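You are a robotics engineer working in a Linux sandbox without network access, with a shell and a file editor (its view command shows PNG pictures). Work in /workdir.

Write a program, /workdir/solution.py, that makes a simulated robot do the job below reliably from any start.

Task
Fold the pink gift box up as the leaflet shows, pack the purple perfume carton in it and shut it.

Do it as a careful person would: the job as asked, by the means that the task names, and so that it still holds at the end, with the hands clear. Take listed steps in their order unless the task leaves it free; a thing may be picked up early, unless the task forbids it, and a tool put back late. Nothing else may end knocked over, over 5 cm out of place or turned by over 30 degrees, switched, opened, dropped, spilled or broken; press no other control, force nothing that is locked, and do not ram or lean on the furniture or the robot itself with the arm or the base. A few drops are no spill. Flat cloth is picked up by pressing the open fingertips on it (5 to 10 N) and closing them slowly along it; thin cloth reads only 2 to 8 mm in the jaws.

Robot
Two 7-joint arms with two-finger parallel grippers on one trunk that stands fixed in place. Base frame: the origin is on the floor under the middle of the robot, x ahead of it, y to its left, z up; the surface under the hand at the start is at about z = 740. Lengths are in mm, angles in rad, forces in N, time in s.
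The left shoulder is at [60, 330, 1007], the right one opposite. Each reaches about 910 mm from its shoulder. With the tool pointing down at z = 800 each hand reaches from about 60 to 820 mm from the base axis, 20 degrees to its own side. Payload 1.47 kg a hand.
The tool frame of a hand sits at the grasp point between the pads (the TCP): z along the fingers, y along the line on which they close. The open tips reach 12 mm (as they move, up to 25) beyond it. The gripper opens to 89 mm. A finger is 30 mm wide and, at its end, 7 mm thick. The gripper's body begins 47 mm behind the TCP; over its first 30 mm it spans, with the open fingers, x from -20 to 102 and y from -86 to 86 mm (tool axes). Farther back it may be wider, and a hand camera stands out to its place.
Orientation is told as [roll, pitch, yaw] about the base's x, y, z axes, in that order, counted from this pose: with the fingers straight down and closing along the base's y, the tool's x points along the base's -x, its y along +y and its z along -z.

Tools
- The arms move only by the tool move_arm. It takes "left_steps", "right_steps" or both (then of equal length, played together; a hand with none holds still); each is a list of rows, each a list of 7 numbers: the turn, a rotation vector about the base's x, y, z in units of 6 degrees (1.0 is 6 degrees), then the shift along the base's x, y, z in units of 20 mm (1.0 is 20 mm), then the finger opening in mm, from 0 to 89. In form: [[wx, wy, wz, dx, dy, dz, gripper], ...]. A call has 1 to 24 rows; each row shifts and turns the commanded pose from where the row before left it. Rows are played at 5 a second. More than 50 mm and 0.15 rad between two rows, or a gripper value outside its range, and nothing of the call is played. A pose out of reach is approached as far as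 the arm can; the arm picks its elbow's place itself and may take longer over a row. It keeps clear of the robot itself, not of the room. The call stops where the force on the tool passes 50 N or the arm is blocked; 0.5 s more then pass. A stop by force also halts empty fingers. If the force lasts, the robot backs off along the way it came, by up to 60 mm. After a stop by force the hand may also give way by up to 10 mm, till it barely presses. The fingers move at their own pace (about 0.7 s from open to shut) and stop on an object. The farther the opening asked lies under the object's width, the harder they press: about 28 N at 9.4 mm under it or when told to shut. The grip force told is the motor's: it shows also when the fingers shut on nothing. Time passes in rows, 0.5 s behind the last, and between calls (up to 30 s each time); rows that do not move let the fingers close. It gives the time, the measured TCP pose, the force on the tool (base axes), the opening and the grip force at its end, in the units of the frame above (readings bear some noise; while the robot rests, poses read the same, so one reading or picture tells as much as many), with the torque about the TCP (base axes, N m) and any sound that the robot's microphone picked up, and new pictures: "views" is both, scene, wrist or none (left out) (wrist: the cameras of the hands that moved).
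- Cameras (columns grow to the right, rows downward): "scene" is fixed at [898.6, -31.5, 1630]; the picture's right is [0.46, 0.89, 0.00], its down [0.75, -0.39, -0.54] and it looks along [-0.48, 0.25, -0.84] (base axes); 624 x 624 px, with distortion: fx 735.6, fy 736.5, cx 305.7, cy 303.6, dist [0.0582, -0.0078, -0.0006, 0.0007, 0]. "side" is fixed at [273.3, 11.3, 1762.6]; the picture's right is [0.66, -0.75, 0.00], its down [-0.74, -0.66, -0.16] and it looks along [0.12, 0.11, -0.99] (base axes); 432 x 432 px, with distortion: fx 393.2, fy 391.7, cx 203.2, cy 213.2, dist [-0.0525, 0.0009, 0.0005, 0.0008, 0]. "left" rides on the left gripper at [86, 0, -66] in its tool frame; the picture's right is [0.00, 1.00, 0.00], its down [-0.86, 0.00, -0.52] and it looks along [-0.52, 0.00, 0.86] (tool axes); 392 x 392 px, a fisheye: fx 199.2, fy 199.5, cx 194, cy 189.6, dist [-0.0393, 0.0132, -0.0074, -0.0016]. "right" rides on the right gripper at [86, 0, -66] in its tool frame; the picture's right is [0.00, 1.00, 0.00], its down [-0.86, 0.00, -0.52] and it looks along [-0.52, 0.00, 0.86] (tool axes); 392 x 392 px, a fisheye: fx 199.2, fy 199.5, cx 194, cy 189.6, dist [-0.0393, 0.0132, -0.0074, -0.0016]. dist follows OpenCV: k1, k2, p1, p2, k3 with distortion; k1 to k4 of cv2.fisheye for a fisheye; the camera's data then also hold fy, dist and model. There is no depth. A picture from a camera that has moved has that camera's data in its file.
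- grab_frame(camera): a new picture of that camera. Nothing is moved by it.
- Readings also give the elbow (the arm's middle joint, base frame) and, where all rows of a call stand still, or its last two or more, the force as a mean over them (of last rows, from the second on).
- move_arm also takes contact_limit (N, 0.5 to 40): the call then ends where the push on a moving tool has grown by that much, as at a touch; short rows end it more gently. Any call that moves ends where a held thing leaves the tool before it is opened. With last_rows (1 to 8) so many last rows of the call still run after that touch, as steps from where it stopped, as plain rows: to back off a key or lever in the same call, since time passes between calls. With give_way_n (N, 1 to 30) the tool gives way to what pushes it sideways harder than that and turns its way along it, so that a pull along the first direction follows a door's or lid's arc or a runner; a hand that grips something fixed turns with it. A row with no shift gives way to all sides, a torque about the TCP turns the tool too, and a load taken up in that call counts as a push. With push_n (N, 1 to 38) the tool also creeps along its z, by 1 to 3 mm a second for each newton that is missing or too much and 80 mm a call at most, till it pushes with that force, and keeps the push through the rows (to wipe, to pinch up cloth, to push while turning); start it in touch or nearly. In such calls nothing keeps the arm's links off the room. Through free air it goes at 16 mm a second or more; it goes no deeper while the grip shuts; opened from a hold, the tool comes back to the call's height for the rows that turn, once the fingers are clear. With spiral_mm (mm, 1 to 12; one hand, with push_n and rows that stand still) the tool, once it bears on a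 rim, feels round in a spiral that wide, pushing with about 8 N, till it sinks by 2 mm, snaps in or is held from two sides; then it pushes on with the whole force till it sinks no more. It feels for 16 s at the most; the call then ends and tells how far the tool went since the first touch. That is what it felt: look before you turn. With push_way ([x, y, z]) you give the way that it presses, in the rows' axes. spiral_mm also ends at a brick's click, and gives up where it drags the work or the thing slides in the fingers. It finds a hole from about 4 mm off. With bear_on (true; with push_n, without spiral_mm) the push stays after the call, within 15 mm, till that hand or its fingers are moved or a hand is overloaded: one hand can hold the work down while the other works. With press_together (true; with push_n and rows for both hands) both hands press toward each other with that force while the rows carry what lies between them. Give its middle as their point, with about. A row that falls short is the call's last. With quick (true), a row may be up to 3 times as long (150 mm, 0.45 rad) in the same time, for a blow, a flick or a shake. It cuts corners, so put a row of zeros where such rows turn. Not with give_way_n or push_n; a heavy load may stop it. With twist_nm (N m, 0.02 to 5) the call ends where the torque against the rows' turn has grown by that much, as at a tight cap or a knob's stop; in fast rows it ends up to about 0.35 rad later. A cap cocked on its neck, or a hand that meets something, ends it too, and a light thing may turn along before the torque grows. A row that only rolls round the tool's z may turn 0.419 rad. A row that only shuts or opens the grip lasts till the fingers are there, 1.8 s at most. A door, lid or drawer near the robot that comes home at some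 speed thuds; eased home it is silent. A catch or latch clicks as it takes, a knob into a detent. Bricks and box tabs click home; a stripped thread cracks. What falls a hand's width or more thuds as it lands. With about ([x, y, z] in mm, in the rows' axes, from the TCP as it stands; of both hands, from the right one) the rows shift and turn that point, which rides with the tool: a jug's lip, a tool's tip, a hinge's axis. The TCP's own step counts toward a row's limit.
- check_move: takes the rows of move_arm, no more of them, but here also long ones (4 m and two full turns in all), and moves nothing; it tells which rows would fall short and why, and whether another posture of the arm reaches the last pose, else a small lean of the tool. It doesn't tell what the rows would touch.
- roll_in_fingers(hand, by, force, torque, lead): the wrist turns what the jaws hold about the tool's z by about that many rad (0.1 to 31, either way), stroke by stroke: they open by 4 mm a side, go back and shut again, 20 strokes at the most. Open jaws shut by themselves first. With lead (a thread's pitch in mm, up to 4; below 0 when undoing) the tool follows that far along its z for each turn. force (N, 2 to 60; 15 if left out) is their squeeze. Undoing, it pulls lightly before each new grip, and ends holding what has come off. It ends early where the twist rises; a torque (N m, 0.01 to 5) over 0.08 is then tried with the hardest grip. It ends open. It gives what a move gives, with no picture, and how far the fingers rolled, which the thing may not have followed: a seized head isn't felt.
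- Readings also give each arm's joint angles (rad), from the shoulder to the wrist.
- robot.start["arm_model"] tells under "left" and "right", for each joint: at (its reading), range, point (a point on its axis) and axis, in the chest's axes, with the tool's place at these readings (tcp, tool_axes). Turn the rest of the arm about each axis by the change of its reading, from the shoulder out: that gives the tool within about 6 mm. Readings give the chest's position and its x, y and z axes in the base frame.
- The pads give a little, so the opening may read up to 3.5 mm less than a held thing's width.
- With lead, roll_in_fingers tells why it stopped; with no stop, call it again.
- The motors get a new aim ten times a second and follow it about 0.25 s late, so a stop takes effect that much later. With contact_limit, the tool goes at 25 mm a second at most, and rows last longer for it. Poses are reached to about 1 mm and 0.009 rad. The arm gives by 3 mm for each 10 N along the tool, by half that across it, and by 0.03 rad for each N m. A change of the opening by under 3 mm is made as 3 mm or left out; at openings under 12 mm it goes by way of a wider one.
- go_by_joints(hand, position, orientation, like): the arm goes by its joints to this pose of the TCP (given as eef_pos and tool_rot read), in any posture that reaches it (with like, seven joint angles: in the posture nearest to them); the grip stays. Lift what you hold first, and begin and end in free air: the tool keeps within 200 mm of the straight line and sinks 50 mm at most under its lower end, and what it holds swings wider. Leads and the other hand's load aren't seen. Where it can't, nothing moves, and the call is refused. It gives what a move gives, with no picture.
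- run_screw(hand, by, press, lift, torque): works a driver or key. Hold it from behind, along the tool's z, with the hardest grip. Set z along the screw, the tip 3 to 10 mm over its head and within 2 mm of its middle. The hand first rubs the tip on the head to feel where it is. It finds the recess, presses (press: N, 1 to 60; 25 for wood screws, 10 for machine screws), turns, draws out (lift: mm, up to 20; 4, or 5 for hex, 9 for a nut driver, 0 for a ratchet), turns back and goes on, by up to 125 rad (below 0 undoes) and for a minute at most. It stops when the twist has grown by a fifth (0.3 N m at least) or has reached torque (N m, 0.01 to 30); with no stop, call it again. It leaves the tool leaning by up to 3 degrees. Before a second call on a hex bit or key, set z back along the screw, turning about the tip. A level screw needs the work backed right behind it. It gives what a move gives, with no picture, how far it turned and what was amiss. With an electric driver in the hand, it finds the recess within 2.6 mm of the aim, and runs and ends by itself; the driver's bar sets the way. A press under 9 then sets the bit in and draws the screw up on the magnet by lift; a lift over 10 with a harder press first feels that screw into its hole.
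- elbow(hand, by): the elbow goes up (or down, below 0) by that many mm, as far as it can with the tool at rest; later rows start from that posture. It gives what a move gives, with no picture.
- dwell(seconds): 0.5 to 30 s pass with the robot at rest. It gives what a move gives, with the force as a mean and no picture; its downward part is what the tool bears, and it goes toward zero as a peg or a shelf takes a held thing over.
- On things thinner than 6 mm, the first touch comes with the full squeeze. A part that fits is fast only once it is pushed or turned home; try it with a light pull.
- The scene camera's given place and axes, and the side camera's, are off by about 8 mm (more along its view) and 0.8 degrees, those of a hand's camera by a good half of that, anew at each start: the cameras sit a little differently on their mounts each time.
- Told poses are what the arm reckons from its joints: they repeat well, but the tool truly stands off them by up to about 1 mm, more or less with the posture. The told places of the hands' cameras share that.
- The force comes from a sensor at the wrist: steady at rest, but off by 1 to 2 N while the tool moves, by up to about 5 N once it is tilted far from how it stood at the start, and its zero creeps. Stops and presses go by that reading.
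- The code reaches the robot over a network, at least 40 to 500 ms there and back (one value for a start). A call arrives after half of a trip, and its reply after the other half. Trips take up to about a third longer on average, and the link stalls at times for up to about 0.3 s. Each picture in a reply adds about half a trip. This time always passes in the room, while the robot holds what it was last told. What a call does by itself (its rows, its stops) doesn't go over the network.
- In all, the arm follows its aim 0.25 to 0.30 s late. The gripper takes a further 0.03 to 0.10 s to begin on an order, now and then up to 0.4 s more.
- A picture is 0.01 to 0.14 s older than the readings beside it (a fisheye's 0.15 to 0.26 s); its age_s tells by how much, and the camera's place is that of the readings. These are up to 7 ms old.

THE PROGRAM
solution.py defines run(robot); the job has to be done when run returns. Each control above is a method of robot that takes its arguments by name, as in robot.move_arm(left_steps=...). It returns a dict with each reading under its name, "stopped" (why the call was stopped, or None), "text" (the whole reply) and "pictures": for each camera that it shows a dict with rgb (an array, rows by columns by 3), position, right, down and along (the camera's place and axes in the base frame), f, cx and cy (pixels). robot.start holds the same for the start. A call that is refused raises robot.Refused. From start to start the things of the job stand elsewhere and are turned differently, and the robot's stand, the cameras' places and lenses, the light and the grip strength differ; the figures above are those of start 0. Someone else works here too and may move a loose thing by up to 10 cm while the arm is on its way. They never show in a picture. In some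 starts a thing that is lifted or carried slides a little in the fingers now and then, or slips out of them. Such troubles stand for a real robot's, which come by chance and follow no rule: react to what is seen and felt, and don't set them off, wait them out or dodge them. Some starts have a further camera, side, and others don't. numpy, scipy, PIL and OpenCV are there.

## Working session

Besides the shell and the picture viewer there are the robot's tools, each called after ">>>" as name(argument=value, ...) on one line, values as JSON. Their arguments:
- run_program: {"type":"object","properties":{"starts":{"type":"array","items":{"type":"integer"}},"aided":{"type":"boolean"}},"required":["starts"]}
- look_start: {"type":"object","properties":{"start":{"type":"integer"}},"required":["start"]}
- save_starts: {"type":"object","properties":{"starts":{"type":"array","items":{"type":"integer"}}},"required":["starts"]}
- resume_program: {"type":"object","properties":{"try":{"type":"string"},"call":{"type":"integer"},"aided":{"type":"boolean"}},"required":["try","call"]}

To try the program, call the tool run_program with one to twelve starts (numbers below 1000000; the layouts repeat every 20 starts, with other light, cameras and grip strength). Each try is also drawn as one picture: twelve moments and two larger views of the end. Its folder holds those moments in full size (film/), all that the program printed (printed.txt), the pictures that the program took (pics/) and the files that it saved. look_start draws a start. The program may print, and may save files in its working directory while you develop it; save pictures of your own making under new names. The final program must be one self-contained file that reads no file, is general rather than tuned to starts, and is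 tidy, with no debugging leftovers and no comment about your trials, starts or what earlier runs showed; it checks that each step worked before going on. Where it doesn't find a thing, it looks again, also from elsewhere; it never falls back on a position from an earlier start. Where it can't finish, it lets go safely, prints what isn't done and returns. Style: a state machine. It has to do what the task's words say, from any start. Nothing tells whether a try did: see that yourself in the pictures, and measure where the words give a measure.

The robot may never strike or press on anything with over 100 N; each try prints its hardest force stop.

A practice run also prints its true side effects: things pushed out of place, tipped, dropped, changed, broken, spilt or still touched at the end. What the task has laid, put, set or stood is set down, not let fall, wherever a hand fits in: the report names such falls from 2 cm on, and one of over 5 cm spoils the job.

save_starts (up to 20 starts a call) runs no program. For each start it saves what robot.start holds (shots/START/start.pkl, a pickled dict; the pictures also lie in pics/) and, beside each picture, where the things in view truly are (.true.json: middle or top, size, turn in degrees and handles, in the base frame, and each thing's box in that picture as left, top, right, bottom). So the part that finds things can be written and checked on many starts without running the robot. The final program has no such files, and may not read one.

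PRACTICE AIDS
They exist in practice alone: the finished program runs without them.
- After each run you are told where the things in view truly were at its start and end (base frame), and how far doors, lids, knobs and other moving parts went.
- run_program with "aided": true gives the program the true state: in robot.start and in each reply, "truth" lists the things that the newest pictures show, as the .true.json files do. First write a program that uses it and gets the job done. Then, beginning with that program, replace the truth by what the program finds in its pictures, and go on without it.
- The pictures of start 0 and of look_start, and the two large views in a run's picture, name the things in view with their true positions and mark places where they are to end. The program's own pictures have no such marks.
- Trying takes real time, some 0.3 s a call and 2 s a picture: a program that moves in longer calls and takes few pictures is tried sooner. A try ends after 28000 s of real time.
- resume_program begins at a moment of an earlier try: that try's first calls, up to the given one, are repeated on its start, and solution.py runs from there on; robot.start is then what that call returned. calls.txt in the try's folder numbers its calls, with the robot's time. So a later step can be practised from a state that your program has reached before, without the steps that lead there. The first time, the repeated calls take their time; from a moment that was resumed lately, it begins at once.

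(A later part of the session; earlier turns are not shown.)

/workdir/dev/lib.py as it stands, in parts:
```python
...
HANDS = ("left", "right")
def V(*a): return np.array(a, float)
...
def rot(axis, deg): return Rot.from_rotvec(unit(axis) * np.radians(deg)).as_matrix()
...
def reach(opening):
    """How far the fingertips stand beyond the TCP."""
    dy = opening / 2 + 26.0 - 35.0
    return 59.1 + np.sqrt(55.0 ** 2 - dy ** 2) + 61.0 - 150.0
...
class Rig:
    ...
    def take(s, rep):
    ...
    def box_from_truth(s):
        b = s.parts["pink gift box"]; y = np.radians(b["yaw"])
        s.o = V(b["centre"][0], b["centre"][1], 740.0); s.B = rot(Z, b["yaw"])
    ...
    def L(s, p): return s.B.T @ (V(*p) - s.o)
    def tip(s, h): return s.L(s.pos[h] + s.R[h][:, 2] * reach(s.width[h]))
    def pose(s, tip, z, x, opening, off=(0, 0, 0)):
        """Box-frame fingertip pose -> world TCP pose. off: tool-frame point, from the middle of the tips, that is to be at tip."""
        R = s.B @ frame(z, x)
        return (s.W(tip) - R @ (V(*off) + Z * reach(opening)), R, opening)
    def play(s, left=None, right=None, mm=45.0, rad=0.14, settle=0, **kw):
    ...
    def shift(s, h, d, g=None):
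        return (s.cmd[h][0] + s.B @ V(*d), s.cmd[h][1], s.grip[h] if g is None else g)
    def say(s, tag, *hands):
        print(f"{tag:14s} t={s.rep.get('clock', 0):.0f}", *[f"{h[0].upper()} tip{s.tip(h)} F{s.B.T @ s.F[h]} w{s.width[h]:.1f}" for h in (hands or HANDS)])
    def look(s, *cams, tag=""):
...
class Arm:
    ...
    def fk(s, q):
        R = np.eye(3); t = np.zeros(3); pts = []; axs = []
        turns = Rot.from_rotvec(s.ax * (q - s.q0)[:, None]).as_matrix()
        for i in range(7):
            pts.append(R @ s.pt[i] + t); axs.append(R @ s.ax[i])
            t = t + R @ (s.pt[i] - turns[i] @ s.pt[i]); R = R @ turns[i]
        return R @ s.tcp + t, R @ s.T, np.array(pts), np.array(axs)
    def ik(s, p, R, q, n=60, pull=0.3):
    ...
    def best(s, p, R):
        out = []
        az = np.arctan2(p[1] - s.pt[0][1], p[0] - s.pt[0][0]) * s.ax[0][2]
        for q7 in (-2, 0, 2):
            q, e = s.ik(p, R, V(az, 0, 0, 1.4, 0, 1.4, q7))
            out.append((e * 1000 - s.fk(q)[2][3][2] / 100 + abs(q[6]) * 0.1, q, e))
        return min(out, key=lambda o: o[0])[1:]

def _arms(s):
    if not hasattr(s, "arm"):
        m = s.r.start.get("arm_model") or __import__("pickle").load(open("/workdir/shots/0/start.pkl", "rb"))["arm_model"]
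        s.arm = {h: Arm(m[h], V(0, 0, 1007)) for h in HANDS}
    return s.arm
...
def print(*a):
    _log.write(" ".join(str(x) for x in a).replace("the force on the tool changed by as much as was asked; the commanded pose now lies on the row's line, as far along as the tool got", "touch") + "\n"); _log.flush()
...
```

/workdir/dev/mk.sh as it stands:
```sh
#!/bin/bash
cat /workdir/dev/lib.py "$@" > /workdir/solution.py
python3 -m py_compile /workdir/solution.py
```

```bash
cd /workdir/dev; cat > e2.py <<'E'

def run(robot):
    g = Rig(robot)
    D = V(0, 0, -1)
    g.o = V(391, 222, 740); g.B = rot(Z, -69.7)
    def ang(n="front wall"): return g.parts[n]["now"]
    # T1 side edge
    g.play(right=g.pose((-25, -123, 0.6), D, (0, -1, 0), 0), settle=1); g.say("pre")
    g.play(right=[g.shift("right", (0, 0, 0))] * 5, push_n=5, push_way=list(g.B[:, 1])); g.say("edge")
    p0 = g.cmd["right"]
    def arc(a, r=52.0, squeeze=0.5):
        t = np.radians(a)
        return (p0[0] + g.B @ V(0, r - (r - squeeze) * np.cos(t), (r - squeeze) * np.sin(t)), p0[1], g.grip["right"])
    g.play(right=[arc(a) for a in (4, 10, 17, 24, 30)], views="wrist"); g.say("T1", "right"); print(ang())
    for i in range(3): g.look("right")
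    g.play(right=g.shift("right", (0, -40, 0)), settle=1); g.look("right")
    if ang() < 2:
        z = rot(X, 12) @ D
        g.play(right=g.pose((-25, -120, 80), D, (0, -1, 0), 0))
        g.play(right=g.pose((-25, -115, 60), z, (1, 0, 0), 60, off=(0, 0, 0)), settle=2)
        sgn = np.sign((g.B.T @ g.R["right"][:, 1])[1]); print(sgn)
        off = (0, -sgn * 30, 0)
        g.play(right=g.pose((-25, -112, 10), z, (1, 0, 0), 60, off=off))
        g.play(right=g.pose((-25, -108, 1.3), z, (1, 0, 0), 60, off=off), settle=1); g.say("pre2")
        g.play(right=[g.shift("right", (0, 0, 0))] * 8, push_n=5, push_way=list(g.B[:, 1])); g.say("edge"); g.look("right")
        p0 = g.cmd["right"]
        g.play(right=[arc(a) for a in (4, 10, 17, 24, 30)], views="wrist"); g.say("T2", "right"); print(ang())
        for i in range(3): g.look("right")
        g.play(right=g.shift("right", (0, -20, 0)), settle=1); g.look("right")
E
./mk.sh e2.py
```

```text
(no output)
```

>>> resume_program(try="007_start0", call=6, aided=true)

```text
start 0: the program ran to its end; ended at 41 s after 20 calls; force stops 0; side effects: gift box is still touched; picture: runs/009_start0/film.png
truly, at the start (base frame, mm): pink gift box middle [391.0, 222.0, 741.0], turned -70.0 degrees; purple perfume carton middle [378.0, -50.0, 758.0], turned -135.0 degrees; pink gift box inside top [395.0, 223.0, 743.0], turned -70.0 degrees; pink gift box left back ear middle [425.0, 356.0, 741.0], turned to 0.0 degrees (shut 90.0, open 0.0); pink gift box left inner wall middle [328.0, 390.0, 741.0], turned to 0.0 degrees (shut 90.0, open 0.0); pink gift box left lid wing middle [506.0, 373.0, 741.0], turned to 0.0 degrees (shut 90.0, open 0.0); pink gift box left wall top middle [339.0,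 362.0, 741.0], turned to 0.0 degrees (shut 90.0, open 0.0); pink gift box right inner wall middle [454.0, 54.0, 741.0], turned to 0.0 degrees (shut 90.0, open 0.0); pink gift box left outer wall middle [349.0, 334.0, 741.0], turned to -0.0 degrees (shut 90.0, open 0.0); pink gift box right wall top middle [444.0, 81.0, 741.0], turned to 0.0 degrees (shut 90.0, open 0.0); pink gift box right outer wall middle [433.0, 109.0, 741.0], turned to -0.0 degrees (shut 90.0, open 0.0); pink gift box right front ear middle [357.0, 88.0, 741.0], turned to -0.0 degrees (shut 90.0, open 0.0); pink gift box right back ear middle [505.0, 143.0, 741.0], turned to 0.0 degrees (shut 90.0, open 0.0); pink gift box left front ear middle [277.0, 300.0, 741.0], turned to -0.0 degrees (shut 90.0, open 0.0); pink gift box lid middle [540.0, 278.0, 741.0], turned to -0.0 degrees (shut 90.0, open 0.0); pink gift box back wall middle [467.0, 250.0, 741.0], turned to -0.0 degrees (shut 90.0, open 0.0)
truly, at the end (base frame, mm): pink gift box middle [393.0, 222.0, 741.0], turned -70.0 degrees; purple perfume carton middle [378.0, -50.0, 758.0], turned -135.0 degrees; pink gift box inside top [397.0, 224.0, 743.0], turned -70.0 degrees; pink gift box back wall middle [469.0, 250.0, 742.0], turned to 0.0 degrees (shut 90.0, open 0.0); pink gift box front wall middle [318.0, 194.0, 742.0], turned to 0.3 degrees (shut 90.0, open 0.0); pink gift box left outer wall middle [351.0, 335.0, 742.0], turned to 0.0 degrees (shut 90.0, open 0.0); pink gift box left back ear middle [428.0, 356.0, 742.0], turned to 0.1 degrees (shut 90.0, open 0.0); pink gift box left wall top middle [341.0, 363.0, 742.0], turned to -0.0 degrees (shut 90.0, open 0.0); pink gift box left front ear middle [279.0, 301.0, 742.0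], turned to 0.0 degrees (shut 90.0, open 0.0); pink gift box lid middle [543.0, 278.0, 742.0], turned to -0.0 degrees (shut 90.0, open 0.0); pink gift box left inner wall middle [331.0, 390.0, 742.0], turned to -0.0 degrees (shut 90.0, open 0.0); pink gift box left lid wing middle [508.0, 373.0, 742.0], turned to 0.0 degrees (shut 90.0, open 0.0); pink gift box right outer wall middle [435.0, 110.0, 742.0], turned to 0.0 degrees (shut 90.0, open 0.0); pink gift box right front ear middle [359.0, 88.0, 742.0], turned to 0.0 degrees (shut 90.0, open 0.0); pink gift box right back ear middle [507.0, 144.0, 742.0], turned to 0.0 degrees (shut 90.0, open 0.0); pink gift box right wall top middle [446.0, 82.0, 742.0], turned to -0.0 degrees (shut 90.0, open 0.0)
truly, parts that move: pink gift box left back ear turns from 90 (shut) to 0 (open) degrees: 0 at the start, 0 to 0.1 on the way, 0.1 at the end; pink gift box left inner wall turns from 90 (shut) to 0 (open) degrees: 0 at the start, 0 to 0 on the way, -0 at the end; pink gift box left lid wing turns from 90 (shut) to 0 (open) degrees: 0 at the start, 0 to 0 on the way, 0 at the end; pink gift box left wall top turns from 90 (shut) to 0 (open) degrees: 0 at the start, 0 to 0 on the way, -0 at the end; pink gift box right inner wall turns from 90 (shut) to 0 (open) degrees: 0 at the start, 0 to 0 on the way, 0 at the end; pink gift box left outer wall turns from 90 (shut) to 0 (open) degrees: -0 at the start, -0 to -0 on the way, 0 at the end; pink gift box right wall top turns from 90 (shut) to 0 (open) degrees: 0 at the start, 0 to 0 on the way, -0 at the end; pink gift box right outer wall turns from 90 (shut) to 0 (open) degrees: -0 at the start, -0 to -0 on the way, 0 at the end
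```

```bash
/workdir/dev/lg
```

```text
/workdir/runs/009_start0/
pre            t=17 L tip[-24.8  25.6   3.5] F[-4.  -7.9 24.5] w0.0 R tip[ -25.5 -122.8    0.3] F[-0.2  0.2  0. ] w0.0
edge           t=19 L tip[-25.2  26.9   3.4] F[-5.  -4.4 24.5] w0.0 R tip[ -25.5 -119.6    0.2] F[ 0.2 -3.9  1.3] w0.0
T1             t=21 R tip[ -25.2 -109.2   26.2] F[-0.1  0.1  0.1] w0.0
0.3
  >   box (array([0.7, 1.9, 1. ]), -69.0, 0)
  >   box (array([0.7, 1.9, 1. ]), -69.0, 0)
  >   box (array([0.7, 1.9, 1. ]), -69.0, 0)
  >   box (array([0.7, 1.9, 1. ]), -69.0, 0)
-1.0
   OFF right 40.3 0.012 right hand out of reach, approached as far as the arm can: row 1 (row 1: joint 7 at its end (1 is at the shoulder); short by 15.0 mm and 0.0 rad) | right joints allow a turn about the tool's z of: [6.109, 0.0]
   OFF right 47.2 0.01 right hand out of reach, approached as far as the arm can: row 1 (row 1: joint 7 at its end (1 is at the shoulder); short by 22.0 mm and 0.0 rad) | right joints allow a turn about the tool's z of: [6.109, 0.0]
pre2           t=33 L tip[-25.   27.3   3.4] F[-5.  -4.6 24.8] w0.0 R tip[ -24.5 -103.4   47.7] F[ 0.1 -0.1  0.1] w60.0
edge           t=35 L tip[-24.9  27.3   3.4] F[-4.9 -4.5 24.7] w0.0 R tip[ -24.1 -102.    46.9] F[-0.2  0.2  0.2] w60.0
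  >   box (array([0.7, 1.9, 1. ]), -70.0, 0)
   OFF right 26.2 0.0 right hand out of reach, approached as far as the arm can: row 1 (row 1: joint 7 at its end (1 is at the shoulder); short by 4.0 mm and 0.0 rad) | right joints allow a turn about the tool's z of: [6.109, 0.0]
T2             t=36 R tip[ -23.8 -101.7   47.4] F[-0.1 -0.1 -0.1] w60.0
0.3
  >   box (array([0.7, 1.9, 1. ]), -70.0, 0)
  >   box (array([0.7, 1.9, 1. ]), -70.0, 0)
  >   box (array([0.7, 1.9, 1. ]), -70.0, 0)
  >   box (array([0.7, 1.9, 1. ]), -70.0, 0)
```

```bash
cd /workdir/dev; cat >> lib.py <<'E'
def _go(s, h, pose):
    """Straight move if the joints allow it, else by joints."""
    arm = _arms(s)[h]; q = V(*s.rep[h + "_joint angles"]) if h + "_joint angles" in s.rep else s.q[h]
    goal, e = arm.best(pose[0], pose[1])
    p0, A = s.cmd[h]; w = Rot.from_matrix(pose[1] @ A.T).as_rotvec(); ok = True
    n = 1 + int(np.linalg.norm(w) / 0.3 + np.linalg.norm(pose[0] - p0) / 100)
    for k in range(1, n + 1):
        q, e = arm.ik(p0 + (pose[0] - p0) * k / n, Rot.from_rotvec(w * k / n).as_matrix() @ A, q, n=12, pull=0.1)
        ok &= e < 0.01
    if ok and np.abs(q - goal).max() < 0.6: s.play(**{h: pose})
    else: s.jump(h, pose)
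Rig.go = _go
_take = Rig.take
def _take2(s, rep):
    if "left_joint angles" in rep: s.q = {h: V(*rep[h + "_joint angles"]) for h in HANDS}
    return _take(s, rep)
Rig.take = _take2
E
cat > e2.py <<'E'

def run(robot):
    g = Rig(robot)
    D = V(0, 0, -1)
    g.o = V(391, 222, 740); g.B = rot(Z, -69.7)
    def ang(n="front wall"): return g.parts[n]["now"]
    def trial(tag, z, x, op, off, h0, N=5):
        g.play(right=g.shift("right", (0, -10, 100)))
        g.go("right", g.pose((-25, -115, 100), z, x, op, off=off))
        g.play(right=g.pose((-25, -113, 10), z, x, op, off=off))
        g.play(right=g.pose((-25, -109, h0), z, x, op, off=off), settle=1)
        g.play(right=[g.shift("right", (0, 0, 0))] * 7, push_n=N, push_way=list(g.B[:, 1]))
        pt = lambda: g.L(g.pos["right"] + g.R["right"] @ (V(*off) + Z * reach(g.width["right"])))
        print(tag, pt(), g.B.T @ g.F["right"], g.width["right"])
        p0 = g.cmd["right"]
        def arc(a, r=52.0):
            t = np.radians(a)
            return (p0[0] + g.B @ V(0, r - r * np.cos(t), r * np.sin(t)), p0[1], g.grip["right"])
        for a in (2, 4, 6, 8, 11, 15, 20, 25, 30):
            g.play(right=arc(a), views="wrist"); print("   ", a, pt(), g.B.T @ g.F["right"], ang())
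            if a > 4 and ang() < 1.5: break
        g.play(right=g.shift("right", (0, -15, 0)), views="wrist"); print("  set", ang())
        return ang() > 4
    if trial("side", D, (0, -1, 0), 0, (-15, 0, 0), 0.4, 8): return
    for t in (6, 18):
        if trial(f"pad{t}", rot(X, t) @ D, (1, 0, 0), 70, (0, 35, 0), 0.3 + 4.5 * np.sin(np.radians(t))): return
E
./mk.sh e2.py
```

```text
(no output)
```

>>> resume_program(try="007_start0", call=6, aided=true)

```text
start 0: the program crashed; ended at 38 s after 14 calls; force stops 0; side effects: gift box is still touched; picture: runs/010_start0/film.png
truly, at the start (base frame, mm): pink gift box middle [391.0, 222.0, 741.0], turned -70.0 degrees; purple perfume carton middle [378.0, -50.0, 758.0], turned -135.0 degrees; pink gift box inside top [395.0, 223.0, 743.0], turned -70.0 degrees; pink gift box left back ear middle [425.0, 356.0, 741.0], turned to 0.0 degrees (shut 90.0, open 0.0); pink gift box left inner wall middle [328.0, 390.0, 741.0], turned to 0.0 degrees (shut 90.0, open 0.0); pink gift box left lid wing middle [506.0, 373.0, 741.0], turned to 0.0 degrees (shut 90.0, open 0.0); pink gift box left wall top middle [339.0, 362.0, 741.0], turned to 0.0 degrees (shut 90.0, open 0.0); pink gift box right inner wall middle [454.0, 54.0, 741.0], turned to 0.0 degrees (shut 90.0, open 0.0); pink gift box left outer wall middle [349.0, 334.0, 741.0], turned to -0.0 degrees (shut 90.0, open 0.0); pink gift box right wall top middle [444.0, 81.0, 741.0], turned to 0.0 degrees (shut 90.0, open 0.0); pink gift box right outer wall middle [433.0, 109.0, 741.0], turned to -0.0 degrees (shut 90.0, open 0.0); pink gift box right front ear middle [357.0, 88.0, 741.0], turned to -0.0 degrees (shut 90.0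, open 0.0); pink gift box right back ear middle [505.0, 143.0, 741.0], turned to 0.0 degrees (shut 90.0, open 0.0); pink gift box left front ear middle [277.0, 300.0, 741.0], turned to -0.0 degrees (shut 90.0, open 0.0); pink gift box lid middle [540.0, 278.0, 741.0], turned to -0.0 degrees (shut 90.0, open 0.0); pink gift box back wall middle [467.0, 250.0, 741.0], turned to -0.0 degrees (shut 90.0, open 0.0)
truly, at the end (base frame, mm): pink gift box middle [394.0, 223.0, 741.0], turned -70.0 degrees; purple perfume carton middle [378.0, -50.0, 758.0], turned -135.0 degrees; pink gift box inside top [398.0, 224.0, 743.0], turned -70.0 degrees; pink gift box back wall middle [470.0, 251.0, 741.0], turned to 0.0 degrees (shut 90.0, open 0.0); pink gift box left outer wall middle [352.0, 335.0, 742.0], turned to 0.0 degrees (shut 90.0, open 0.0); pink gift box left back ear middle [429.0, 356.0, 742.0], turned to 0.1 degrees (shut 90.0, open 0.0); pink gift box front wall middle [319.0, 195.0, 742.0], turned to 0.4 degrees (shut 90.0, open 0.0); pink gift box left wall top middle [342.0, 363.0, 742.0], turned to -0.0 degrees (shut 90.0, open 0.0); pink gift box left front ear middle [280.0, 301.0, 742.0], turned to 0.0 degrees (shut 90.0, open 0.0); pink gift box lid middle [543.0, 278.0, 742.0], turned to -0.0 degrees (shut 90.0, open 0.0); pink gift box left inner wall middle [331.0, 390.0, 742.0], turned to -0.0 degrees (shut 90.0, open 0.0); pink gift box left lid wing middle [509.0, 373.0, 742.0], turned to 0.0 degrees (shut 90.0, open 0.0); pink gift box right outer wall middle [436.0, 110.0, 742.0], turned to 0.0 degrees (shut 90.0, open 0.0); pink gift box right back ear middle [508.0, 144.0, 742.0], turned to 0.0 degrees (shut 90.0, open 0.0); pink gift box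 right front ear middle [359.0, 89.0, 742.0], turned to 0.0 degrees (shut 90.0, open 0.0); pink gift box right wall top middle [446.0, 82.0, 742.0], turned to -0.0 degrees (shut 90.0, open 0.0)
truly, parts that move: pink gift box left back ear turns from 90 (shut) to 0 (open) degrees: 0 at the start, 0 to 0.1 on the way, 0.1 at the end; pink gift box left inner wall turns from 90 (shut) to 0 (open) degrees: 0 at the start, 0 to 0 on the way, -0 at the end; pink gift box left lid wing turns from 90 (shut) to 0 (open) degrees: 0 at the start, 0 to 0 on the way, 0 at the end; pink gift box left wall top turns from 90 (shut) to 0 (open) degrees: 0 at the start, 0 to 0 on the way, -0 at the end; pink gift box right inner wall turns from 90 (shut) to 0 (open) degrees: 0 at the start, 0 to 0 on the way, 0 at the end; pink gift box left outer wall turns from 90 (shut) to 0 (open) degrees: -0 at the start, -0 to -0 on the way, 0 at the end; pink gift box right wall top turns from 90 (shut) to 0 (open) degrees: 0 at the start, 0 to 0 on the way, -0 at the end; pink gift box right outer wall turns from 90 (shut) to 0 (open) degrees: -0 at the start, -0 to -0 on the way, 0 at the end
Traceback (most recent call last):
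  File "solution.py", line 206, in run
    if trial(f"pad{t}", rot(X, t) @ D, (1, 0, 0), 70, (0, 35, 0), 0.3 + 4.5 * np.sin(np.radians(t))): return
       ~~~~~^^^^^^^^^^^^^^^^^^^^^^^^^^^^^^^^^^^^^^^^^^^^^^^^^^^^^^^^^^^^^^^^^^^^^^^^^^^^^^^^^^^^^^^^
  File "solution.py", line 189, in trial
    g.go("right", g.pose((-25, -115, 100), z, x, op, off=off))
    ~~~~^^^^^^^^^^^^^^^^^^^^^^^^^^^^^^^^^^^^^^^^^^^^^^^^^^^^^^
  File "solution.py", line 174, in _go
    else: s.jump(h, pose)
          ~~~~~~^^^^^^^^^
  File "solution.py", line 152, in _jump
    s.take(s.r.go_by_joints(hand=h, position=[float(v) for v in p], orientation=[float(v) for v in Rot.from_matrix(R @ R0.T).as_euler("xyz")], like=[float(v) for v in q]))
           ~~~~~~~~~~~~~~~~^^^^^^^^^^^^^^^^^^^^^^^^^^^^^^^^^^^^^^^^^^^^^^^^^^^^^^^^^^^^^^^^^^^^^^^^^^^^^^^^^^^^^^^^^^^^^^^^^^^^^^^^^^^^^^^^^^^^^^^^^^^^^^^^^^^^^^^^^^^^^^^
Refused: it found no way there; nothing moved
```

```bash
/workdir/dev/lg
```

```text
/workdir/runs/010_start0/
side [ -25.8 -103.9   -0.1] [ 2.9 -8.1  4.2] 0.0
    2 [ -25.8 -103.7    0. ] [ 1.2 -6.6  0.8] 0.0
    4 [ -25.8 -103.7    0.3] [ 0.6 -6.1 -0.9] 0.6
    6 [ -25.9 -103.5    2.2] [ 0.8 -5.9 -0.9] 2.4
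    8 [ -25.6 -103.5    4.7] [ 0.2 -5.7 -1.6] 4.8
    11 [ -25.8 -103.     7.1] [ 0.5 -5.4 -1.4] 6.8
    15 [-25.2 -97.   13.7] [0.2 0.  0.2] 0.4
  set 0.4
```

```bash
cd /workdir/dev; python3 - <<'E'
s=open('lib.py').read()
s=s.replace("""    else: s.jump(h, pose)
""","""    else:
        q0 = s.q[h]; n = 1 + int(np.abs(goal - q0).max() / 0.3)
        s.play(**{h: [(p0 + (pose[0] - p0) * k / n, arm.fk(q0 + (goal - q0) * k / n)[1], pose[2]) for k in range(1, n)] + [pose]})
""")
open('lib.py','w').write(s)
E
cat > e2.py <<'E'

def run(robot):
    g = Rig(robot)
    D = V(0, 0, -1)
    g.o = V(391, 222, 740); g.B = rot(Z, -69.7)
    def ang(): return [g.fresh.get("right " + n, {}).get("now") for n in ("outer wall", "wall top", "inner wall")]
    def trial(tag, z, x, op, off, h0, N=5):
        g.play(right=g.shift("right", (0, -10, 100)))
        g.go("right", g.pose((215, 0, 100), z, x, op, off=off))
        g.play(right=g.pose((212, 5, 10), z, x, op, off=off))
        g.play(right=g.pose((207, 5, h0), z, x, op, off=off), settle=1, views="wrist")
        g.play(right=[g.shift("right", (0, 0, 0))] * 7, push_n=N, push_way=list(-g.B[:, 0]))
        pt = lambda: g.L(g.pos["right"] + g.R["right"] @ (V(*off) + Z * reach(g.width["right"])))
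        print(tag, pt(), g.B.T @ g.F["right"], g.width["right"])
        p0 = g.cmd["right"]
        def arc(a, r=110.0):
            t = np.radians(a); r2 = r - a / 40
            return (p0[0] + g.B @ V(-(r - r2 * np.cos(t)), 0, r2 * np.sin(t)), Rot.from_rotvec(-g.B[:, 1] * t).as_matrix() @ p0[1], g.grip["right"])
        def arc2(a):
            p, R, o = arc(a); k = V(*off) + Z * reach(op)
            R = p0[1]
            return (p + p0[1] @ k - R @ k, R, o)
        for a in (2, 4, 7, 10, 14, 18, 24, 30, 36, 43, 50):
            g.play(right=arc2(a), views="wrist"); print("   ", a, pt(), g.B.T @ g.F["right"], ang())
            if a > 4 and np.linalg.norm(g.F["right"]) < 0.5: break
        g.play(right=g.shift("right", (40, 0, 10)), views="wrist"); print("  set", ang())
        g.take(robot.dwell(seconds=15)); g.look("right")
        return ang()[0] > 4
    if trial("side", D, (1, 0, 0), 0, (-15, 0, 0), 0.6, 5): return
    for t in (8,):
        if trial(f"pad{t}", rot(Y, t) @ D, (0, 1, 0), 70, (0, 35, 0), 0.5 + 4.5 * np.sin(np.radians(t))): return
E
./mk.sh e2.py
```

```text
(no output)
```

>>> resume_program(try="007_start0", call=6, aided=true)

```text
start 0: the program ran to its end; ended at 91 s after 23 calls; force stops 0; side effects: gift box is still touched; picture: runs/011_start0/film.png
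truly, at the start (base frame, mm): pink gift box middle [391.0, 222.0, 741.0], turned -70.0 degrees; purple perfume carton middle [378.0, -50.0, 758.0], turned -135.0 degrees; pink gift box inside top [395.0, 223.0, 743.0], turned -70.0 degrees; pink gift box left back ear middle [425.0, 356.0, 741.0], turned to 0.0 degrees (shut 90.0, open 0.0); pink gift box left inner wall middle [328.0, 390.0, 741.0], turned to 0.0 degrees (shut 90.0, open 0.0); pink gift box left lid wing middle [506.0, 373.0, 741.0], turned to 0.0 degrees (shut 90.0, open 0.0); pink gift box left wall top middle [339.0, 362.0, 741.0], turned to 0.0 degrees (shut 90.0, open 0.0); pink gift box right inner wall middle [454.0, 54.0, 741.0], turned to 0.0 degrees (shut 90.0, open 0.0); pink gift box left outer wall middle [349.0, 334.0, 741.0], turned to -0.0 degrees (shut 90.0, open 0.0); pink gift box right wall top middle [444.0, 81.0, 741.0], turned to 0.0 degrees (shut 90.0, open 0.0); pink gift box right outer wall middle [433.0, 109.0, 741.0], turned to -0.0 degrees (shut 90.0, open 0.0); pink gift box right front ear middle [357.0, 88.0, 741.0], turned to -0.0 degrees (shut 90.0, open 0.0); pink gift box right back ear middle [505.0, 143.0, 741.0], turned to 0.0 degrees (shut 90.0, open 0.0); pink gift box left front ear middle [277.0, 300.0, 741.0], turned to -0.0 degrees (shut 90.0, open 0.0); pink gift box lid middle [540.0, 278.0, 741.0], turned to -0.0 degrees (shut 90.0, open 0.0); pink gift box back wall middle [467.0, 250.0, 741.0], turned to -0.0 degrees (shut 90.0, open 0.0)
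truly, at the end (base frame, mm): pink gift box middle [392.0, 222.0, 741.0], turned -70.0 degrees; purple perfume carton middle [378.0, -50.0, 758.0], turned -135.0 degrees; pink gift box inside top [396.0, 223.0, 743.0], turned -70.0 degrees; pink gift box right inner wall middle [455.0, 54.0, 742.0], turned to -0.1 degrees (shut 90.0, open 0.0); pink gift box right wall top middle [444.0, 81.0, 742.0], turned to -0.1 degrees (shut 90.0, open 0.0); pink gift box back wall middle [468.0, 250.0, 741.0], turned to 0.0 degrees (shut 90.0, open 0.0); pink gift box left outer wall middle [351.0, 334.0, 742.0], turned to 0.0 degrees (shut 90.0, open 0.0); pink gift box right outer wall middle [434.0, 109.0, 742.0], turned to 0.1 degrees (shut 90.0, open 0.0); pink gift box left back ear middle [427.0, 356.0, 742.0], turned to 0.0 degrees (shut 90.0, open 0.0); pink gift box front wall middle [317.0, 194.0, 742.0], turned to 0.0 degrees (shut 90.0, open 0.0); pink gift box left wall top middle [340.0, 362.0, 742.0], turned to -0.0 degrees (shut 90.0, open 0.0); pink gift box right back ear middle [506.0, 143.0, 742.0], turned to 0.0 degrees (shut 90.0, open 0.0); pink gift box right front ear middle [358.0, 88.0, 742.0], turned to 0.0 degrees (shut 90.0, open 0.0); pink gift box left front ear middle [279.0, 300.0, 742.0], turned to 0.0 degrees (shut 90.0, open 0.0); pink gift box lid middle [542.0, 277.0, 741.0], turned to -0.0 degrees (shut 90.0, open 0.0); pink gift box left inner wall middle [330.0, 390.0, 742.0], turned to -0.0 degrees (shut 90.0, open 0.0)
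truly, parts that move: pink gift box left back ear turns from 90 (shut) to 0 (open) degrees: 0 at the start, 0 to 0 on the way, 0 at the end; pink gift box left inner wall turns from 90 (shut) to 0 (open) degrees: 0 at the start, 0 to 0 on the way, -0 at the end; pink gift box left lid wing turns from 90 (shut) to 0 (open) degrees: 0 at the start, 0 to 0 on the way, 0 at the end; pink gift box left wall top turns from 90 (shut) to 0 (open) degrees: 0 at the start, 0 to 0 on the way, -0 at the end; pink gift box right inner wall turns from 90 (shut) to 0 (open) degrees: 0 at the start, -0.1 to 1 on the way, -0.1 at the end; pink gift box left outer wall turns from 90 (shut) to 0 (open) degrees: -0 at the start, -0 to -0 on the way, 0 at the end; pink gift box right wall top turns from 90 (shut) to 0 (open) degrees: 0 at the start, -0.1 to 1.1 on the way, -0.1 at the end; pink gift box right outer wall turns from 90 (shut) to 0 (open) degrees: -0 at the start, -0 to 0.7 on the way, 0.1 at the end
```

```bash
/workdir/dev/lg
```

```text
/workdir/runs/011_start0/
side [204.9   4.1   1.8] [ 5.5 -0.   0.1] 0.0
    2 [204.7   4.    5.4] [5.3 0.2 0. ] [0.7, 0.9, 0.8]
    4 [200.5   4.   10.4] [ 0.2 -0.1 -0.1] [0.7, 1.1, 1.0]
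    7 [200.    4.   16.1] [ 0.1  0.1 -0.3] [0.7, 1.1, 1.0]
  set [0.7, 1.1, 1.0]
  >  RIW=1 ROW=1 RWT=1 box (array([0.3, 0.9, 1. ]), -70.0, 0)
pad8 [200.4   7.7   3.7] [2.8 0.6 4.7] 70.8
    2 [198.6   6.    4.4] [ 0.2 -0.2 -0.2] [0.1, -0.1, -0.1]
    4 [197.9   5.9   7.9] [ 0.1 -0.1  0.1] [0.1, -0.1, -0.1]
    7 [197.7   6.3  13.6] [ 0.3 -0.   0.1] [0.1, -0.1, -0.1]
  set [0.1, -0.1, -0.1]
  >   box (array([0.3, 0.9, 1. ]), -70.0, 0)
```

```bash
cd /workdir/dev; cat > cam.py <<'E'
import numpy as np, cv2, json, pickle
def load(path):
    c=json.load(open(path[:-4]+'.json')); c={k:(np.array(v) if isinstance(v,list) else v) for k,v in c.items()}
    c['rgb']=cv2.imread(path)[:,:,::-1].copy(); return c
def project(c,P):
    d=np.asarray(P,float)-c['position']; x,y,z=d@c['right'],d@c['down'],d@c['along']; k=c['dist']
    if c['model']=='fisheye':
        r=np.hypot(x,y)+1e-9; t=np.arctan2(r,z); s=t*(1+k[0]*t**2+k[1]*t**4+k[2]*t**6+k[3]*t**8)/r; u,v=x*s,y*s
    else:
        a,b=x/z,y/z; r2=a*a+b*b; s=1+k[0]*r2+k[1]*r2**2+k[4]*r2**3
        u=a*s+2*k[2]*a*b+k[3]*(r2+2*a*a); v=b*s+k[2]*(r2+2*b*b)+2*k[3]*a*b
    return np.stack([c['f']*u+c['cx'],c['fy']*v+c['cy']],-1)
def topview(c,xr,yr,step,z=741.5):
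    xs=np.arange(xr[1],xr[0],-step); ys=np.arange(yr[1],yr[0],-step)
    P=np.stack([*np.meshgrid(xs,ys,indexing='ij'),np.full((len(xs),len(ys)),z)],-1)
    uv=project(c,P).astype(np.float32)
    return cv2.remap(c['rgb'],uv[...,0],uv[...,1],cv2.INTER_LINEAR)
E
python3 - <<'E'
import sys; sys.path.insert(0,'/workdir/dev')
from cam import *
ims=[]
for s in range(20):
    d=pickle.load(open(f'/workdir/shots/{s}/start.pkl','rb'))
    im=topview(d['pictures']['side'] if 'side' in d['pictures'] else d['pictures']['scene'],(100,900),(-450,550),2.5) if 0 else topview(d['pictures']['scene'],(100,900),(-450,550),2.5)
    for x in (200,300,400,700,800): cv2.line(im,(0,int((900-x)/2.5)),(400,int((900-x)/2.5)),(0,255,255) if x==300 else (90,90,90),1)
    cv2.line(im,(220,0),(220,320),(90,90,90),1)
    cv2.putText(im,str(s),(5,25),0,0.8,(255,255,0),2); ims.append(im)
cv2.imwrite('/workdir/pics/m.jpg',np.vstack([np.hstack(ims[k:k+4]) for k in range(0,20,4)])[:,:,::-1])
E
```

```text
(no output)
```

View /workdir/pics/m.jpg

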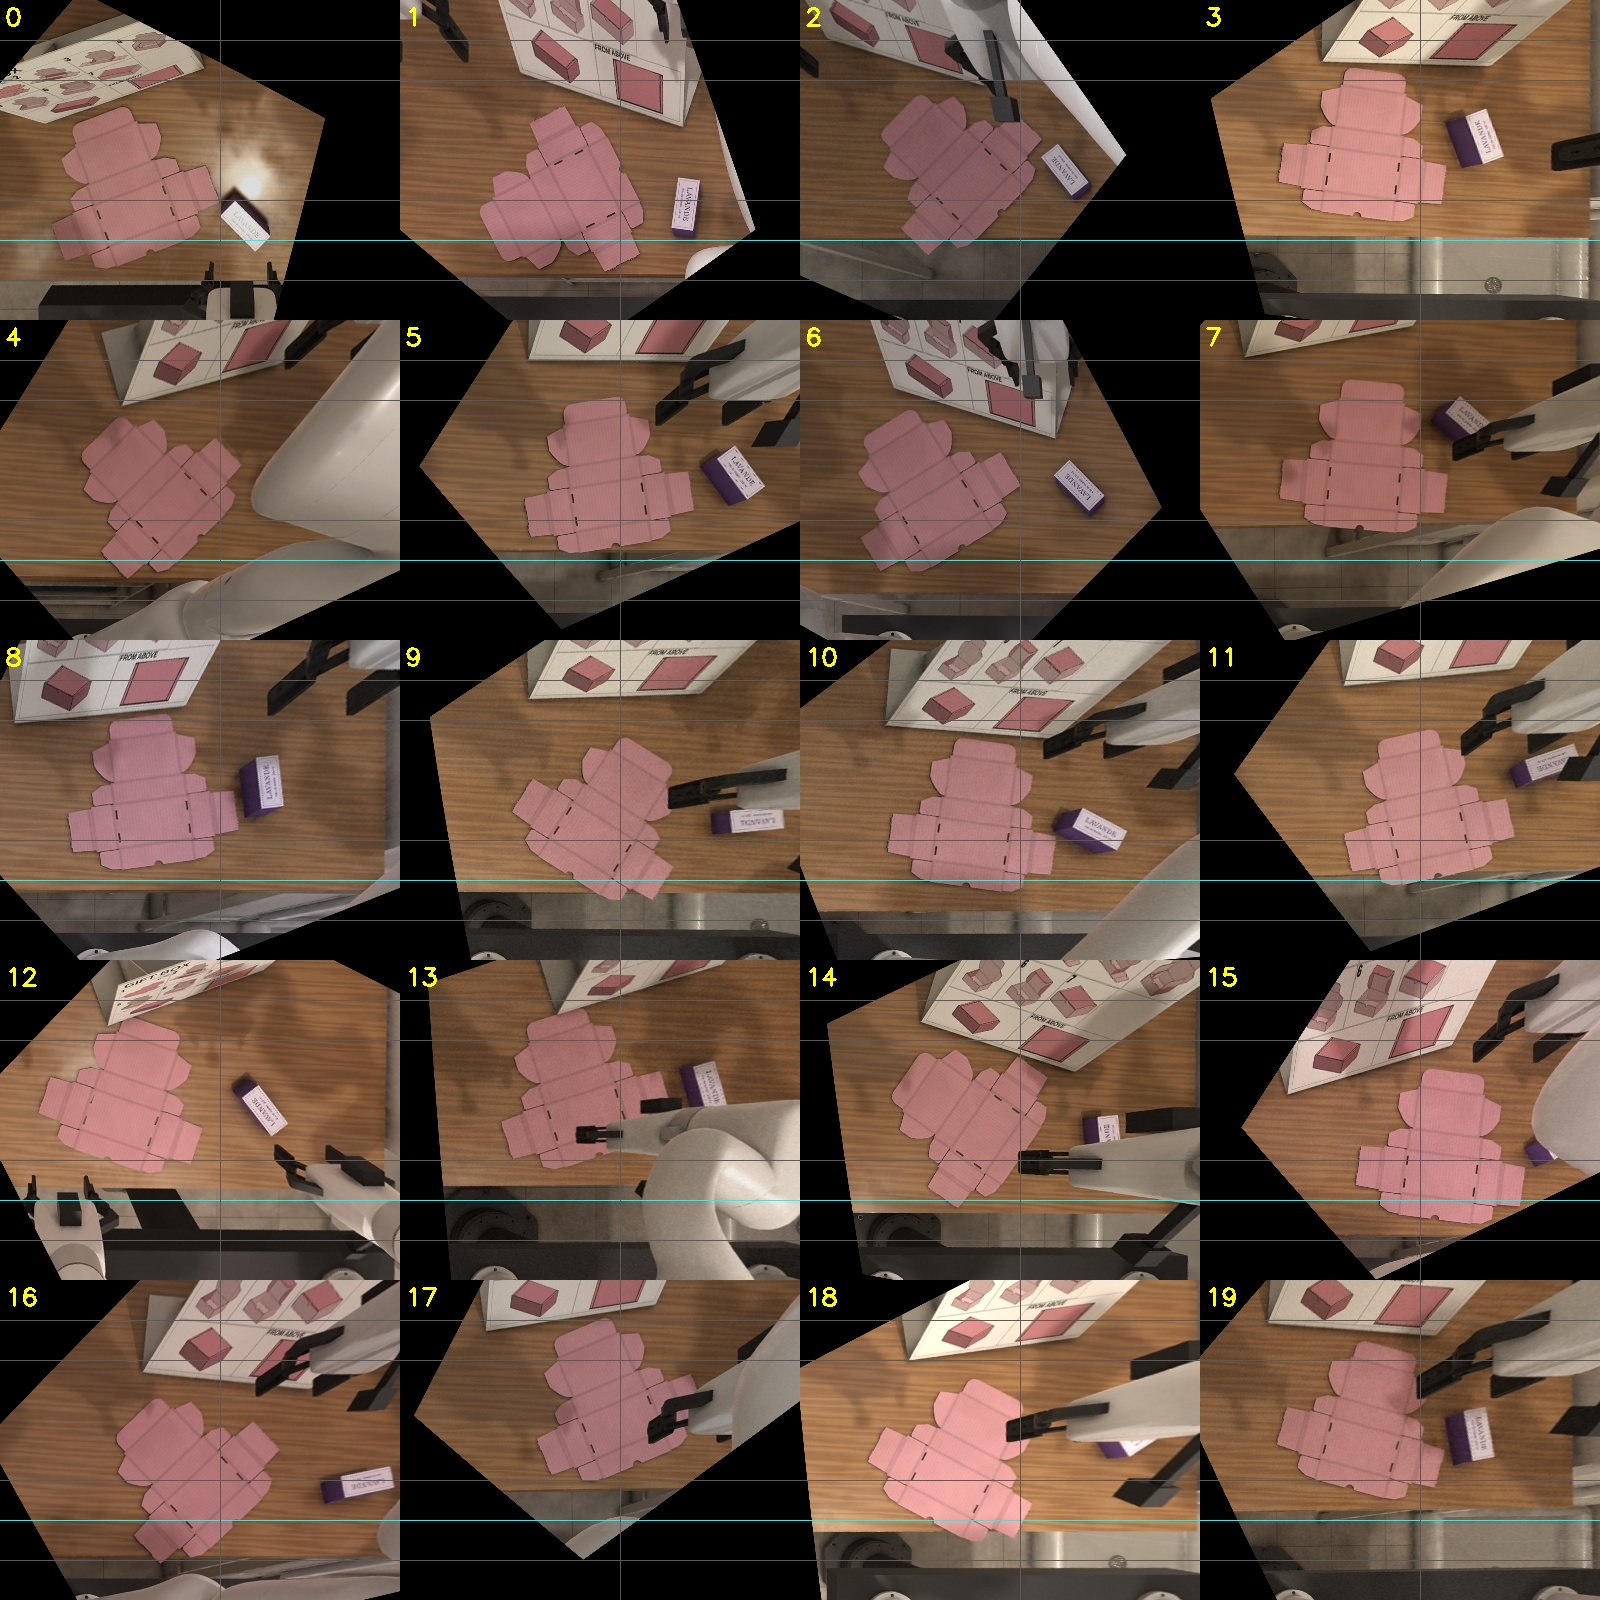

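```bash
cd /workdir/dev; cat >> lib.py <<'E'
FINGER = np.array([(4.5, 0), (10.5, -7), (10.5, -40), (-10.5, -40), (-10.5, -7), (-4.5, 0)])
def push_point(theta, tilt, rtip, R=53.0):
    """2D: hinge at the origin, panel flat along -u, turning up toward +u. The tool points along (sin tilt, -cos tilt).
    Returns where the tip's middle is when the closed fingers touch the outer face."""
    th, t = np.radians(theta), np.radians(tilt)
    e = V(-np.cos(th), np.sin(th)); n = V(np.sin(th), np.cos(th))
    z = V(np.sin(t), -np.cos(t)); y = V(np.cos(t), np.sin(t))
    P = FINGER[:, :1] * y + FINGER[:, 1:] * z
    P = np.vstack([a + (b - a) * np.linspace(0, 1, 60)[:, None] for a, b in zip(P, np.roll(P, -1, 0))])
    ok = P @ e + rtip <= R
    return e * rtip - n * (1.5 + (P @ n)[ok].max())
E
cat > e4.py <<'E'

def run(robot):
    g = Rig(robot)
    g.box_from_truth()
    D = V(0, 0, -1)
    zl = rot(X, -25) @ rot(Y, -25) @ D
    g.go("left", g.pose((-40, 40, 120), zl, (0, 1, 0), 0))
    def P(theta, tilt, rtip):
        u, w = push_point(theta, tilt, rtip)
        return g.pose((40, -54 + u, 1.5 + w), rot(X, tilt) @ D, (1, 0, 0), 0)
    g.go("right", g.pose((40, -140, 120), rot(X, 45) @ D, (1, 0, 0), 0))
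    g.play(left=g.pose((-40, 40, 9), zl, (0, 1, 0), 0), right=g.pose((40, -140, -12), rot(X, 45) @ D, (1, 0, 0), 0), settle=1); g.say("near")
    g.bear("left", 25, push_way=[0, 0, -1]); g.say("press", "left")
    g.play(right=P(-4, 45, 48), views="both")
    def ang(): return g.fresh.get("front wall", {}).get("now")
    for a in (1, 3, 6, 10, 15, 22, 30, 15, 0, 30, 45, 60, 30, 10, 60, 75, 90, 60, 30, 90, 105, 120, 90, 60, 30):
        last = getattr(g, "last", 0); g.last = a
        g.play(right=[P(b, 45, 48 - min(max(b, 0), 30) / 5) for b in np.linspace(last, a, 2 + int(abs(a - last) / 10))[1:]], settle=2, views="wrist")
        F = g.B.T @ g.F["right"]; th = np.radians(ang() or a)
        print(a, ang(), "tip", g.tip("right"), "F", F, "tang", round(-F[1] * np.sin(th) - F[2] * np.cos(th), 2), g.fresh["pink gift box"]["tilt"], g.L(g.fresh["pink gift box"]["centre"]))
    for i in range(3): g.take(robot.dwell(seconds=10)); g.look("right")
    g.look("scene")
E
./mk.sh e4.py
```

```text
(no output)
```

>>> run_program(starts=[7], aided=true)

```text
start 7: the program ran to its end; ended at 106 s after 37 calls; force stops 0; side effects: gift box is still touched; gift box back is still touched; picture: runs/012_start7/film.png
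truly, at the start (base frame, mm): pink gift box middle [462.0, 150.0, 741.0], turned -96.0 degrees; purple perfume carton middle [602.0, -80.0, 758.0], turned -132.0 degrees; pink gift box inside top [466.0, 149.0, 743.0], turned -96.0 degrees; pink gift box right inner wall middle [444.0, -28.0, 741.0], turned to 0.0 degrees (shut 90.0, open 0.0); pink gift box right wall top middle [447.0, 1.0, 741.0], turned to 0.0 degrees (shut 90.0, open 0.0); pink gift box right outer wall middle [450.0, 31.0, 741.0], turned to -0.0 degrees (shut 90.0, open 0.0); pink gift box right back ear middle [529.0, 29.0, 741.0], turned to 0.0 degrees (shut 90.0, open 0.0); pink gift box right front ear middle [372.0, 45.0, 741.0], turned to -0.0 degrees (shut 90.0, open 0.0); pink gift box right lid wing middle [611.0, 33.0, 741.0], turned to 0.0 degrees (shut 90.0, open 0.0); pink gift box left front ear middle [395.0, 271.0, 741.0], turned to -0.0 degrees (shut 90.0, open 0.0); pink gift box front wall middle [382.0, 158.0, 741.0], turned to -0.0 degrees (shut 90.0, open 0.0); pink gift box left outer wall middle [475.0, 269.0, 741.0], turned to -0.0 degrees (shut 90.0, open 0.0); pink gift box back wall middle [542.0, 142.0, 741.0], turned to -0.0 degrees (shut 90.0, open 0.0); pink gift box left wall top middle [478.0, 299.0, 741.0], turned to 0.0 degrees (shut 90.0, open 0.0); pink gift box left inner wall middle [481.0, 328.0, 741.0], turned to 0.0 degrees (shut 90.0, open 0.0); pink gift box left back ear middle [553.0, 255.0, 741.0], turned to 0.0 degrees (shut 90.0, open 0.0)
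truly, at the end (base frame, mm): pink gift box middle [475.0, 143.0, 742.0], turned -88.0 degrees; purple perfume carton middle [602.0, -80.0, 758.0], turned -132.0 degrees; pink gift box inside top [479.0, 143.0, 743.0], turned -88.0 degrees; pink gift box front wall middle [396.0, 140.0, 748.0], turned to 14.7 degrees (shut 90.0, open 0.0); pink gift box back wall middle [555.0, 146.0, 745.0], turned to 7.6 degrees (shut 90.0, open 0.0); pink gift box left back ear middle [550.0, 259.0, 745.0], turned to 0.5 degrees (shut 90.0, open 0.0); pink gift box left outer wall middle [471.0, 263.0, 742.0], turned to 0.7 degrees (shut 90.0, open 0.0); pink gift box right front ear middle [401.0, 27.0, 748.0], turned to -0.0 degrees (shut 90.0, open 0.0); pink gift box left wall top middle [470.0, 293.0, 742.0], turned to -0.0 degrees (shut 90.0, open 0.0); pink gift box lid middle [634.0, 148.0, 756.0], turned to 0.4 degrees (shut 90.0, open 0.0); pink gift box left lid wing middle [631.0, 250.0, 756.0], turned to 0.0 degrees (shut 90.0, open 0.0); pink gift box left front ear middle [393.0, 253.0, 748.0], turned to -0.0 degrees (shut 90.0, open 0.0); pink gift box left inner wall middle [469.0, 322.0, 743.0], turned to -0.0 degrees (shut 90.0, open 0.0); pink gift box right back ear middle [558.0, 32.0, 745.0], turned to 0.0 degrees (shut 90.0, open 0.0); pink gift box right outer wall middle [479.0, 23.0, 742.0], turned to 0.8 degrees (shut 90.0, open 0.0); pink gift box right lid wing middle [638.0, 47.0, 756.0], turned to -0.0 degrees (shut 90.0, open 0.0)
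truly, parts that move: pink gift box right inner wall turns from 90 (shut) to 0 (open) degrees: 0 at the start, 0 to 0 on the way, 0 at the end; pink gift box right wall top turns from 90 (shut) to 0 (open) degrees: 0 at the start, 0 to 0 on the way, -0 at the end; pink gift box right outer wall turns from 90 (shut) to 0 (open) degrees: -0 at the start, -0 to 2.7 on the way, 0.8 at the end; pink gift box right back ear turns from 90 (shut) to 0 (open) degrees: 0 at the start, 0 to 0 on the way, 0 at the end; pink gift box right front ear turns from 90 (shut) to 0 (open) degrees: -0 at the start, -0 to -0 on the way, -0 at the end; pink gift box right lid wing turns from 90 (shut) to 0 (open) degrees: 0 at the start, 0 to 0 on the way, -0 at the end; pink gift box left front ear turns from 90 (shut) to 0 (open) degrees: -0 at the start, -0 to -0 on the way, -0 at the end; pink gift box front wall turns from 90 (shut) to 0 (open) degrees: -0 at the start, -0 to 33.9 on the way, 14.7 at the end
```

```bash
/workdir/dev/lg
```

```text
/workdir/runs/012_start7/
   OFF right 114.8 0.696 right hand out of reach, approached as far as the arm can: row 8 (row 8: the arm would meet the other arm; short by 23.0 mm and 0.14 rad) | right joints allow a turn about the tool's z of: [5.585, -0.524]
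near           t=10 L tip[-41.1  40.3   9.2] F[0.3 0.  4. ] w0.0 R tip[  40.7 -139.7  -12.4] F[0.8 0.9 0. ] w0.0
press          t=13 L tip[-41.2  40.9   8. ] F[-1.1 -7.1 24.8] w0.0
1 0.1 tip [  41.  -102.1  -19.1] F [ 0.7 -1.1 -0.4] tang 0.4 1 [-0.1  1.   3. ]
3 0.5 tip [  41.  -102.   -16.8] F [0.9 0.7 0.1] tang -0.11 2 [-0.1  1.   3. ]
6 0.8 tip [  40.6 -102.2  -12.7] F [ 0.  -0.2 -0.6] tang 0.6 3 [-0.1  1.   4. ]
10 1.0 tip [  40.6 -101.8   -9.5] F [ 0.9 -0.4 -0.9] tang 0.91 4 [-0.1  1.   5. ]
15 1.7 tip [  40.8 -101.6   -4.4] F [ 0.3 -1.4 -0.7] tang 0.74 6 [-0.2  2.   7. ]
22 2.6 tip [  41.1 -100.8    2. ] F [ 1.6 -1.  -1.1] tang 1.15 8 [-0.2  2.   9. ]
30 3.7 tip [ 40.4 -98.8   9. ] F [ 1.5 -2.5 -0.9] tang 1.06 10 [ 0.8  2.1 11. ]
15 3.2 tip [  40.7 -101.4   -4.5] F [ 0.4  0.5 -0.5] tang 0.47 5 [-0.2  2.   6. ]
0 1.6 tip [  41.  -101.6  -19.7] F [ 0.2 -0.4 -0.4] tang 0.41 0 [-0.1  1.   2. ]
30 3.8 tip [ 40.7 -99.2   8.5] F [ 1.2 -1.9 -1. ] tang 1.12 10 [ 0.7  3.1 11. ]
45 6.0 tip [ 40.5 -94.   22.2] F [ 0.3 -2.6 -1.4] tang 1.66 15 [ 0.6  4.1 15. ]
60 9.6 tip [ 40.3 -86.2  32.6] F [ 0.6 -3.8 -1.1] tang 1.71 18 [ 0.5  5.1 18. ]
30 3.4 tip [ 40.4 -97.8   9.5] F [ 1.  -0.3 -0.7] tang 0.72 10 [ 0.7  3.1 11. ]
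10 1.4 tip [  41.3 -101.8   -9.5] F [ 0.6  1.  -0.1] tang 0.08 4 [0.7 3.1 5. ]
60 8.6 tip [ 40.2 -86.8  32. ] F [ 1.  -3.4 -1. ] tang 1.5 18 [ 0.4  6.1 18. ]
75 16.0 tip [ 40.6 -75.8  39.2] F [ 1.1 -5.1 -1.3] tang 2.66 20 [ 1.3  7.2 20. ]
90 24.7 tip [ 40.9 -63.5  42.1] F [ 1.6 -6.6 -1.8] tang 4.38 21 [ 2.1  8.3 21. ]
60 14.6 tip [ 40.5 -83.3  32.7] F [ 0.9  0.2 -0.8] tang 0.73 16 [ 2.3  7.3 17. ]
30 10.2 tip [ 41.  -97.6   9.7] F [ 1.   0.6 -0.4] tang 0.29 7 [2.5 5.3 8. ]
90 25.4 tip [ 40.4 -63.   42.2] F [ 2.  -6.6 -2. ] tang 4.65 20 [ 2.   9.3 20. ]
   OFF right 6.9 0.009 right joints allow a turn about the tool's z of: [6.283, -0.524]
105 25.3 tip [ 40.7 -53.5  41.4] F [ 4.  -9.4 -1.5] tang 5.39 22 [ 3.7 12.5 22. ]
120 33.9 tip [ 40.9 -37.6  38.6] F [  7.1 -13.5  -0.4] tang 7.88 23 [ 5.9 20.7 22. ]
   OFF right 7.2 0.002 right joints allow a turn about the tool's z of: [6.283, -0.175]
90 27.2 tip [ 40.8 -51.5  43.5] F [ 2.8 -1.4 -4.2] tang 4.38 21 [ 6.1 18.7 20. ]
60 17.6 tip [ 38.7 -84.   34.2] F [ 1.   0.7 -0.4] tang 0.17 10 [ 5.4 15.6 10. ]
30 14.7 tip [ 38.9 -98.   11. ] F [0.9 0.8 0.3] tang -0.49 0 [ 5.5 14.7  2. ]
  >  BW=8 FW=15 LBE=0 LOW=1 ROW=1 box (array([ 5.5, 14.7,  2. ]), -88.0, 0)
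  >  BW=8 FW=15 LBE=0 LOW=1 ROW=1 box (array([ 5.6, 13.7,  2. ]), -88.0, 0)
  >  BW=8 FW=15 LBE=0 LOW=1 ROW=1 box (array([ 5.6, 13.7,  2. ]), -88.0, 0)
  >  BW=8 FW=15 LBE=0 LOW=1 ROW=1 box (array([ 5.6, 13.7,  2. ]), -88.0, 0)
```

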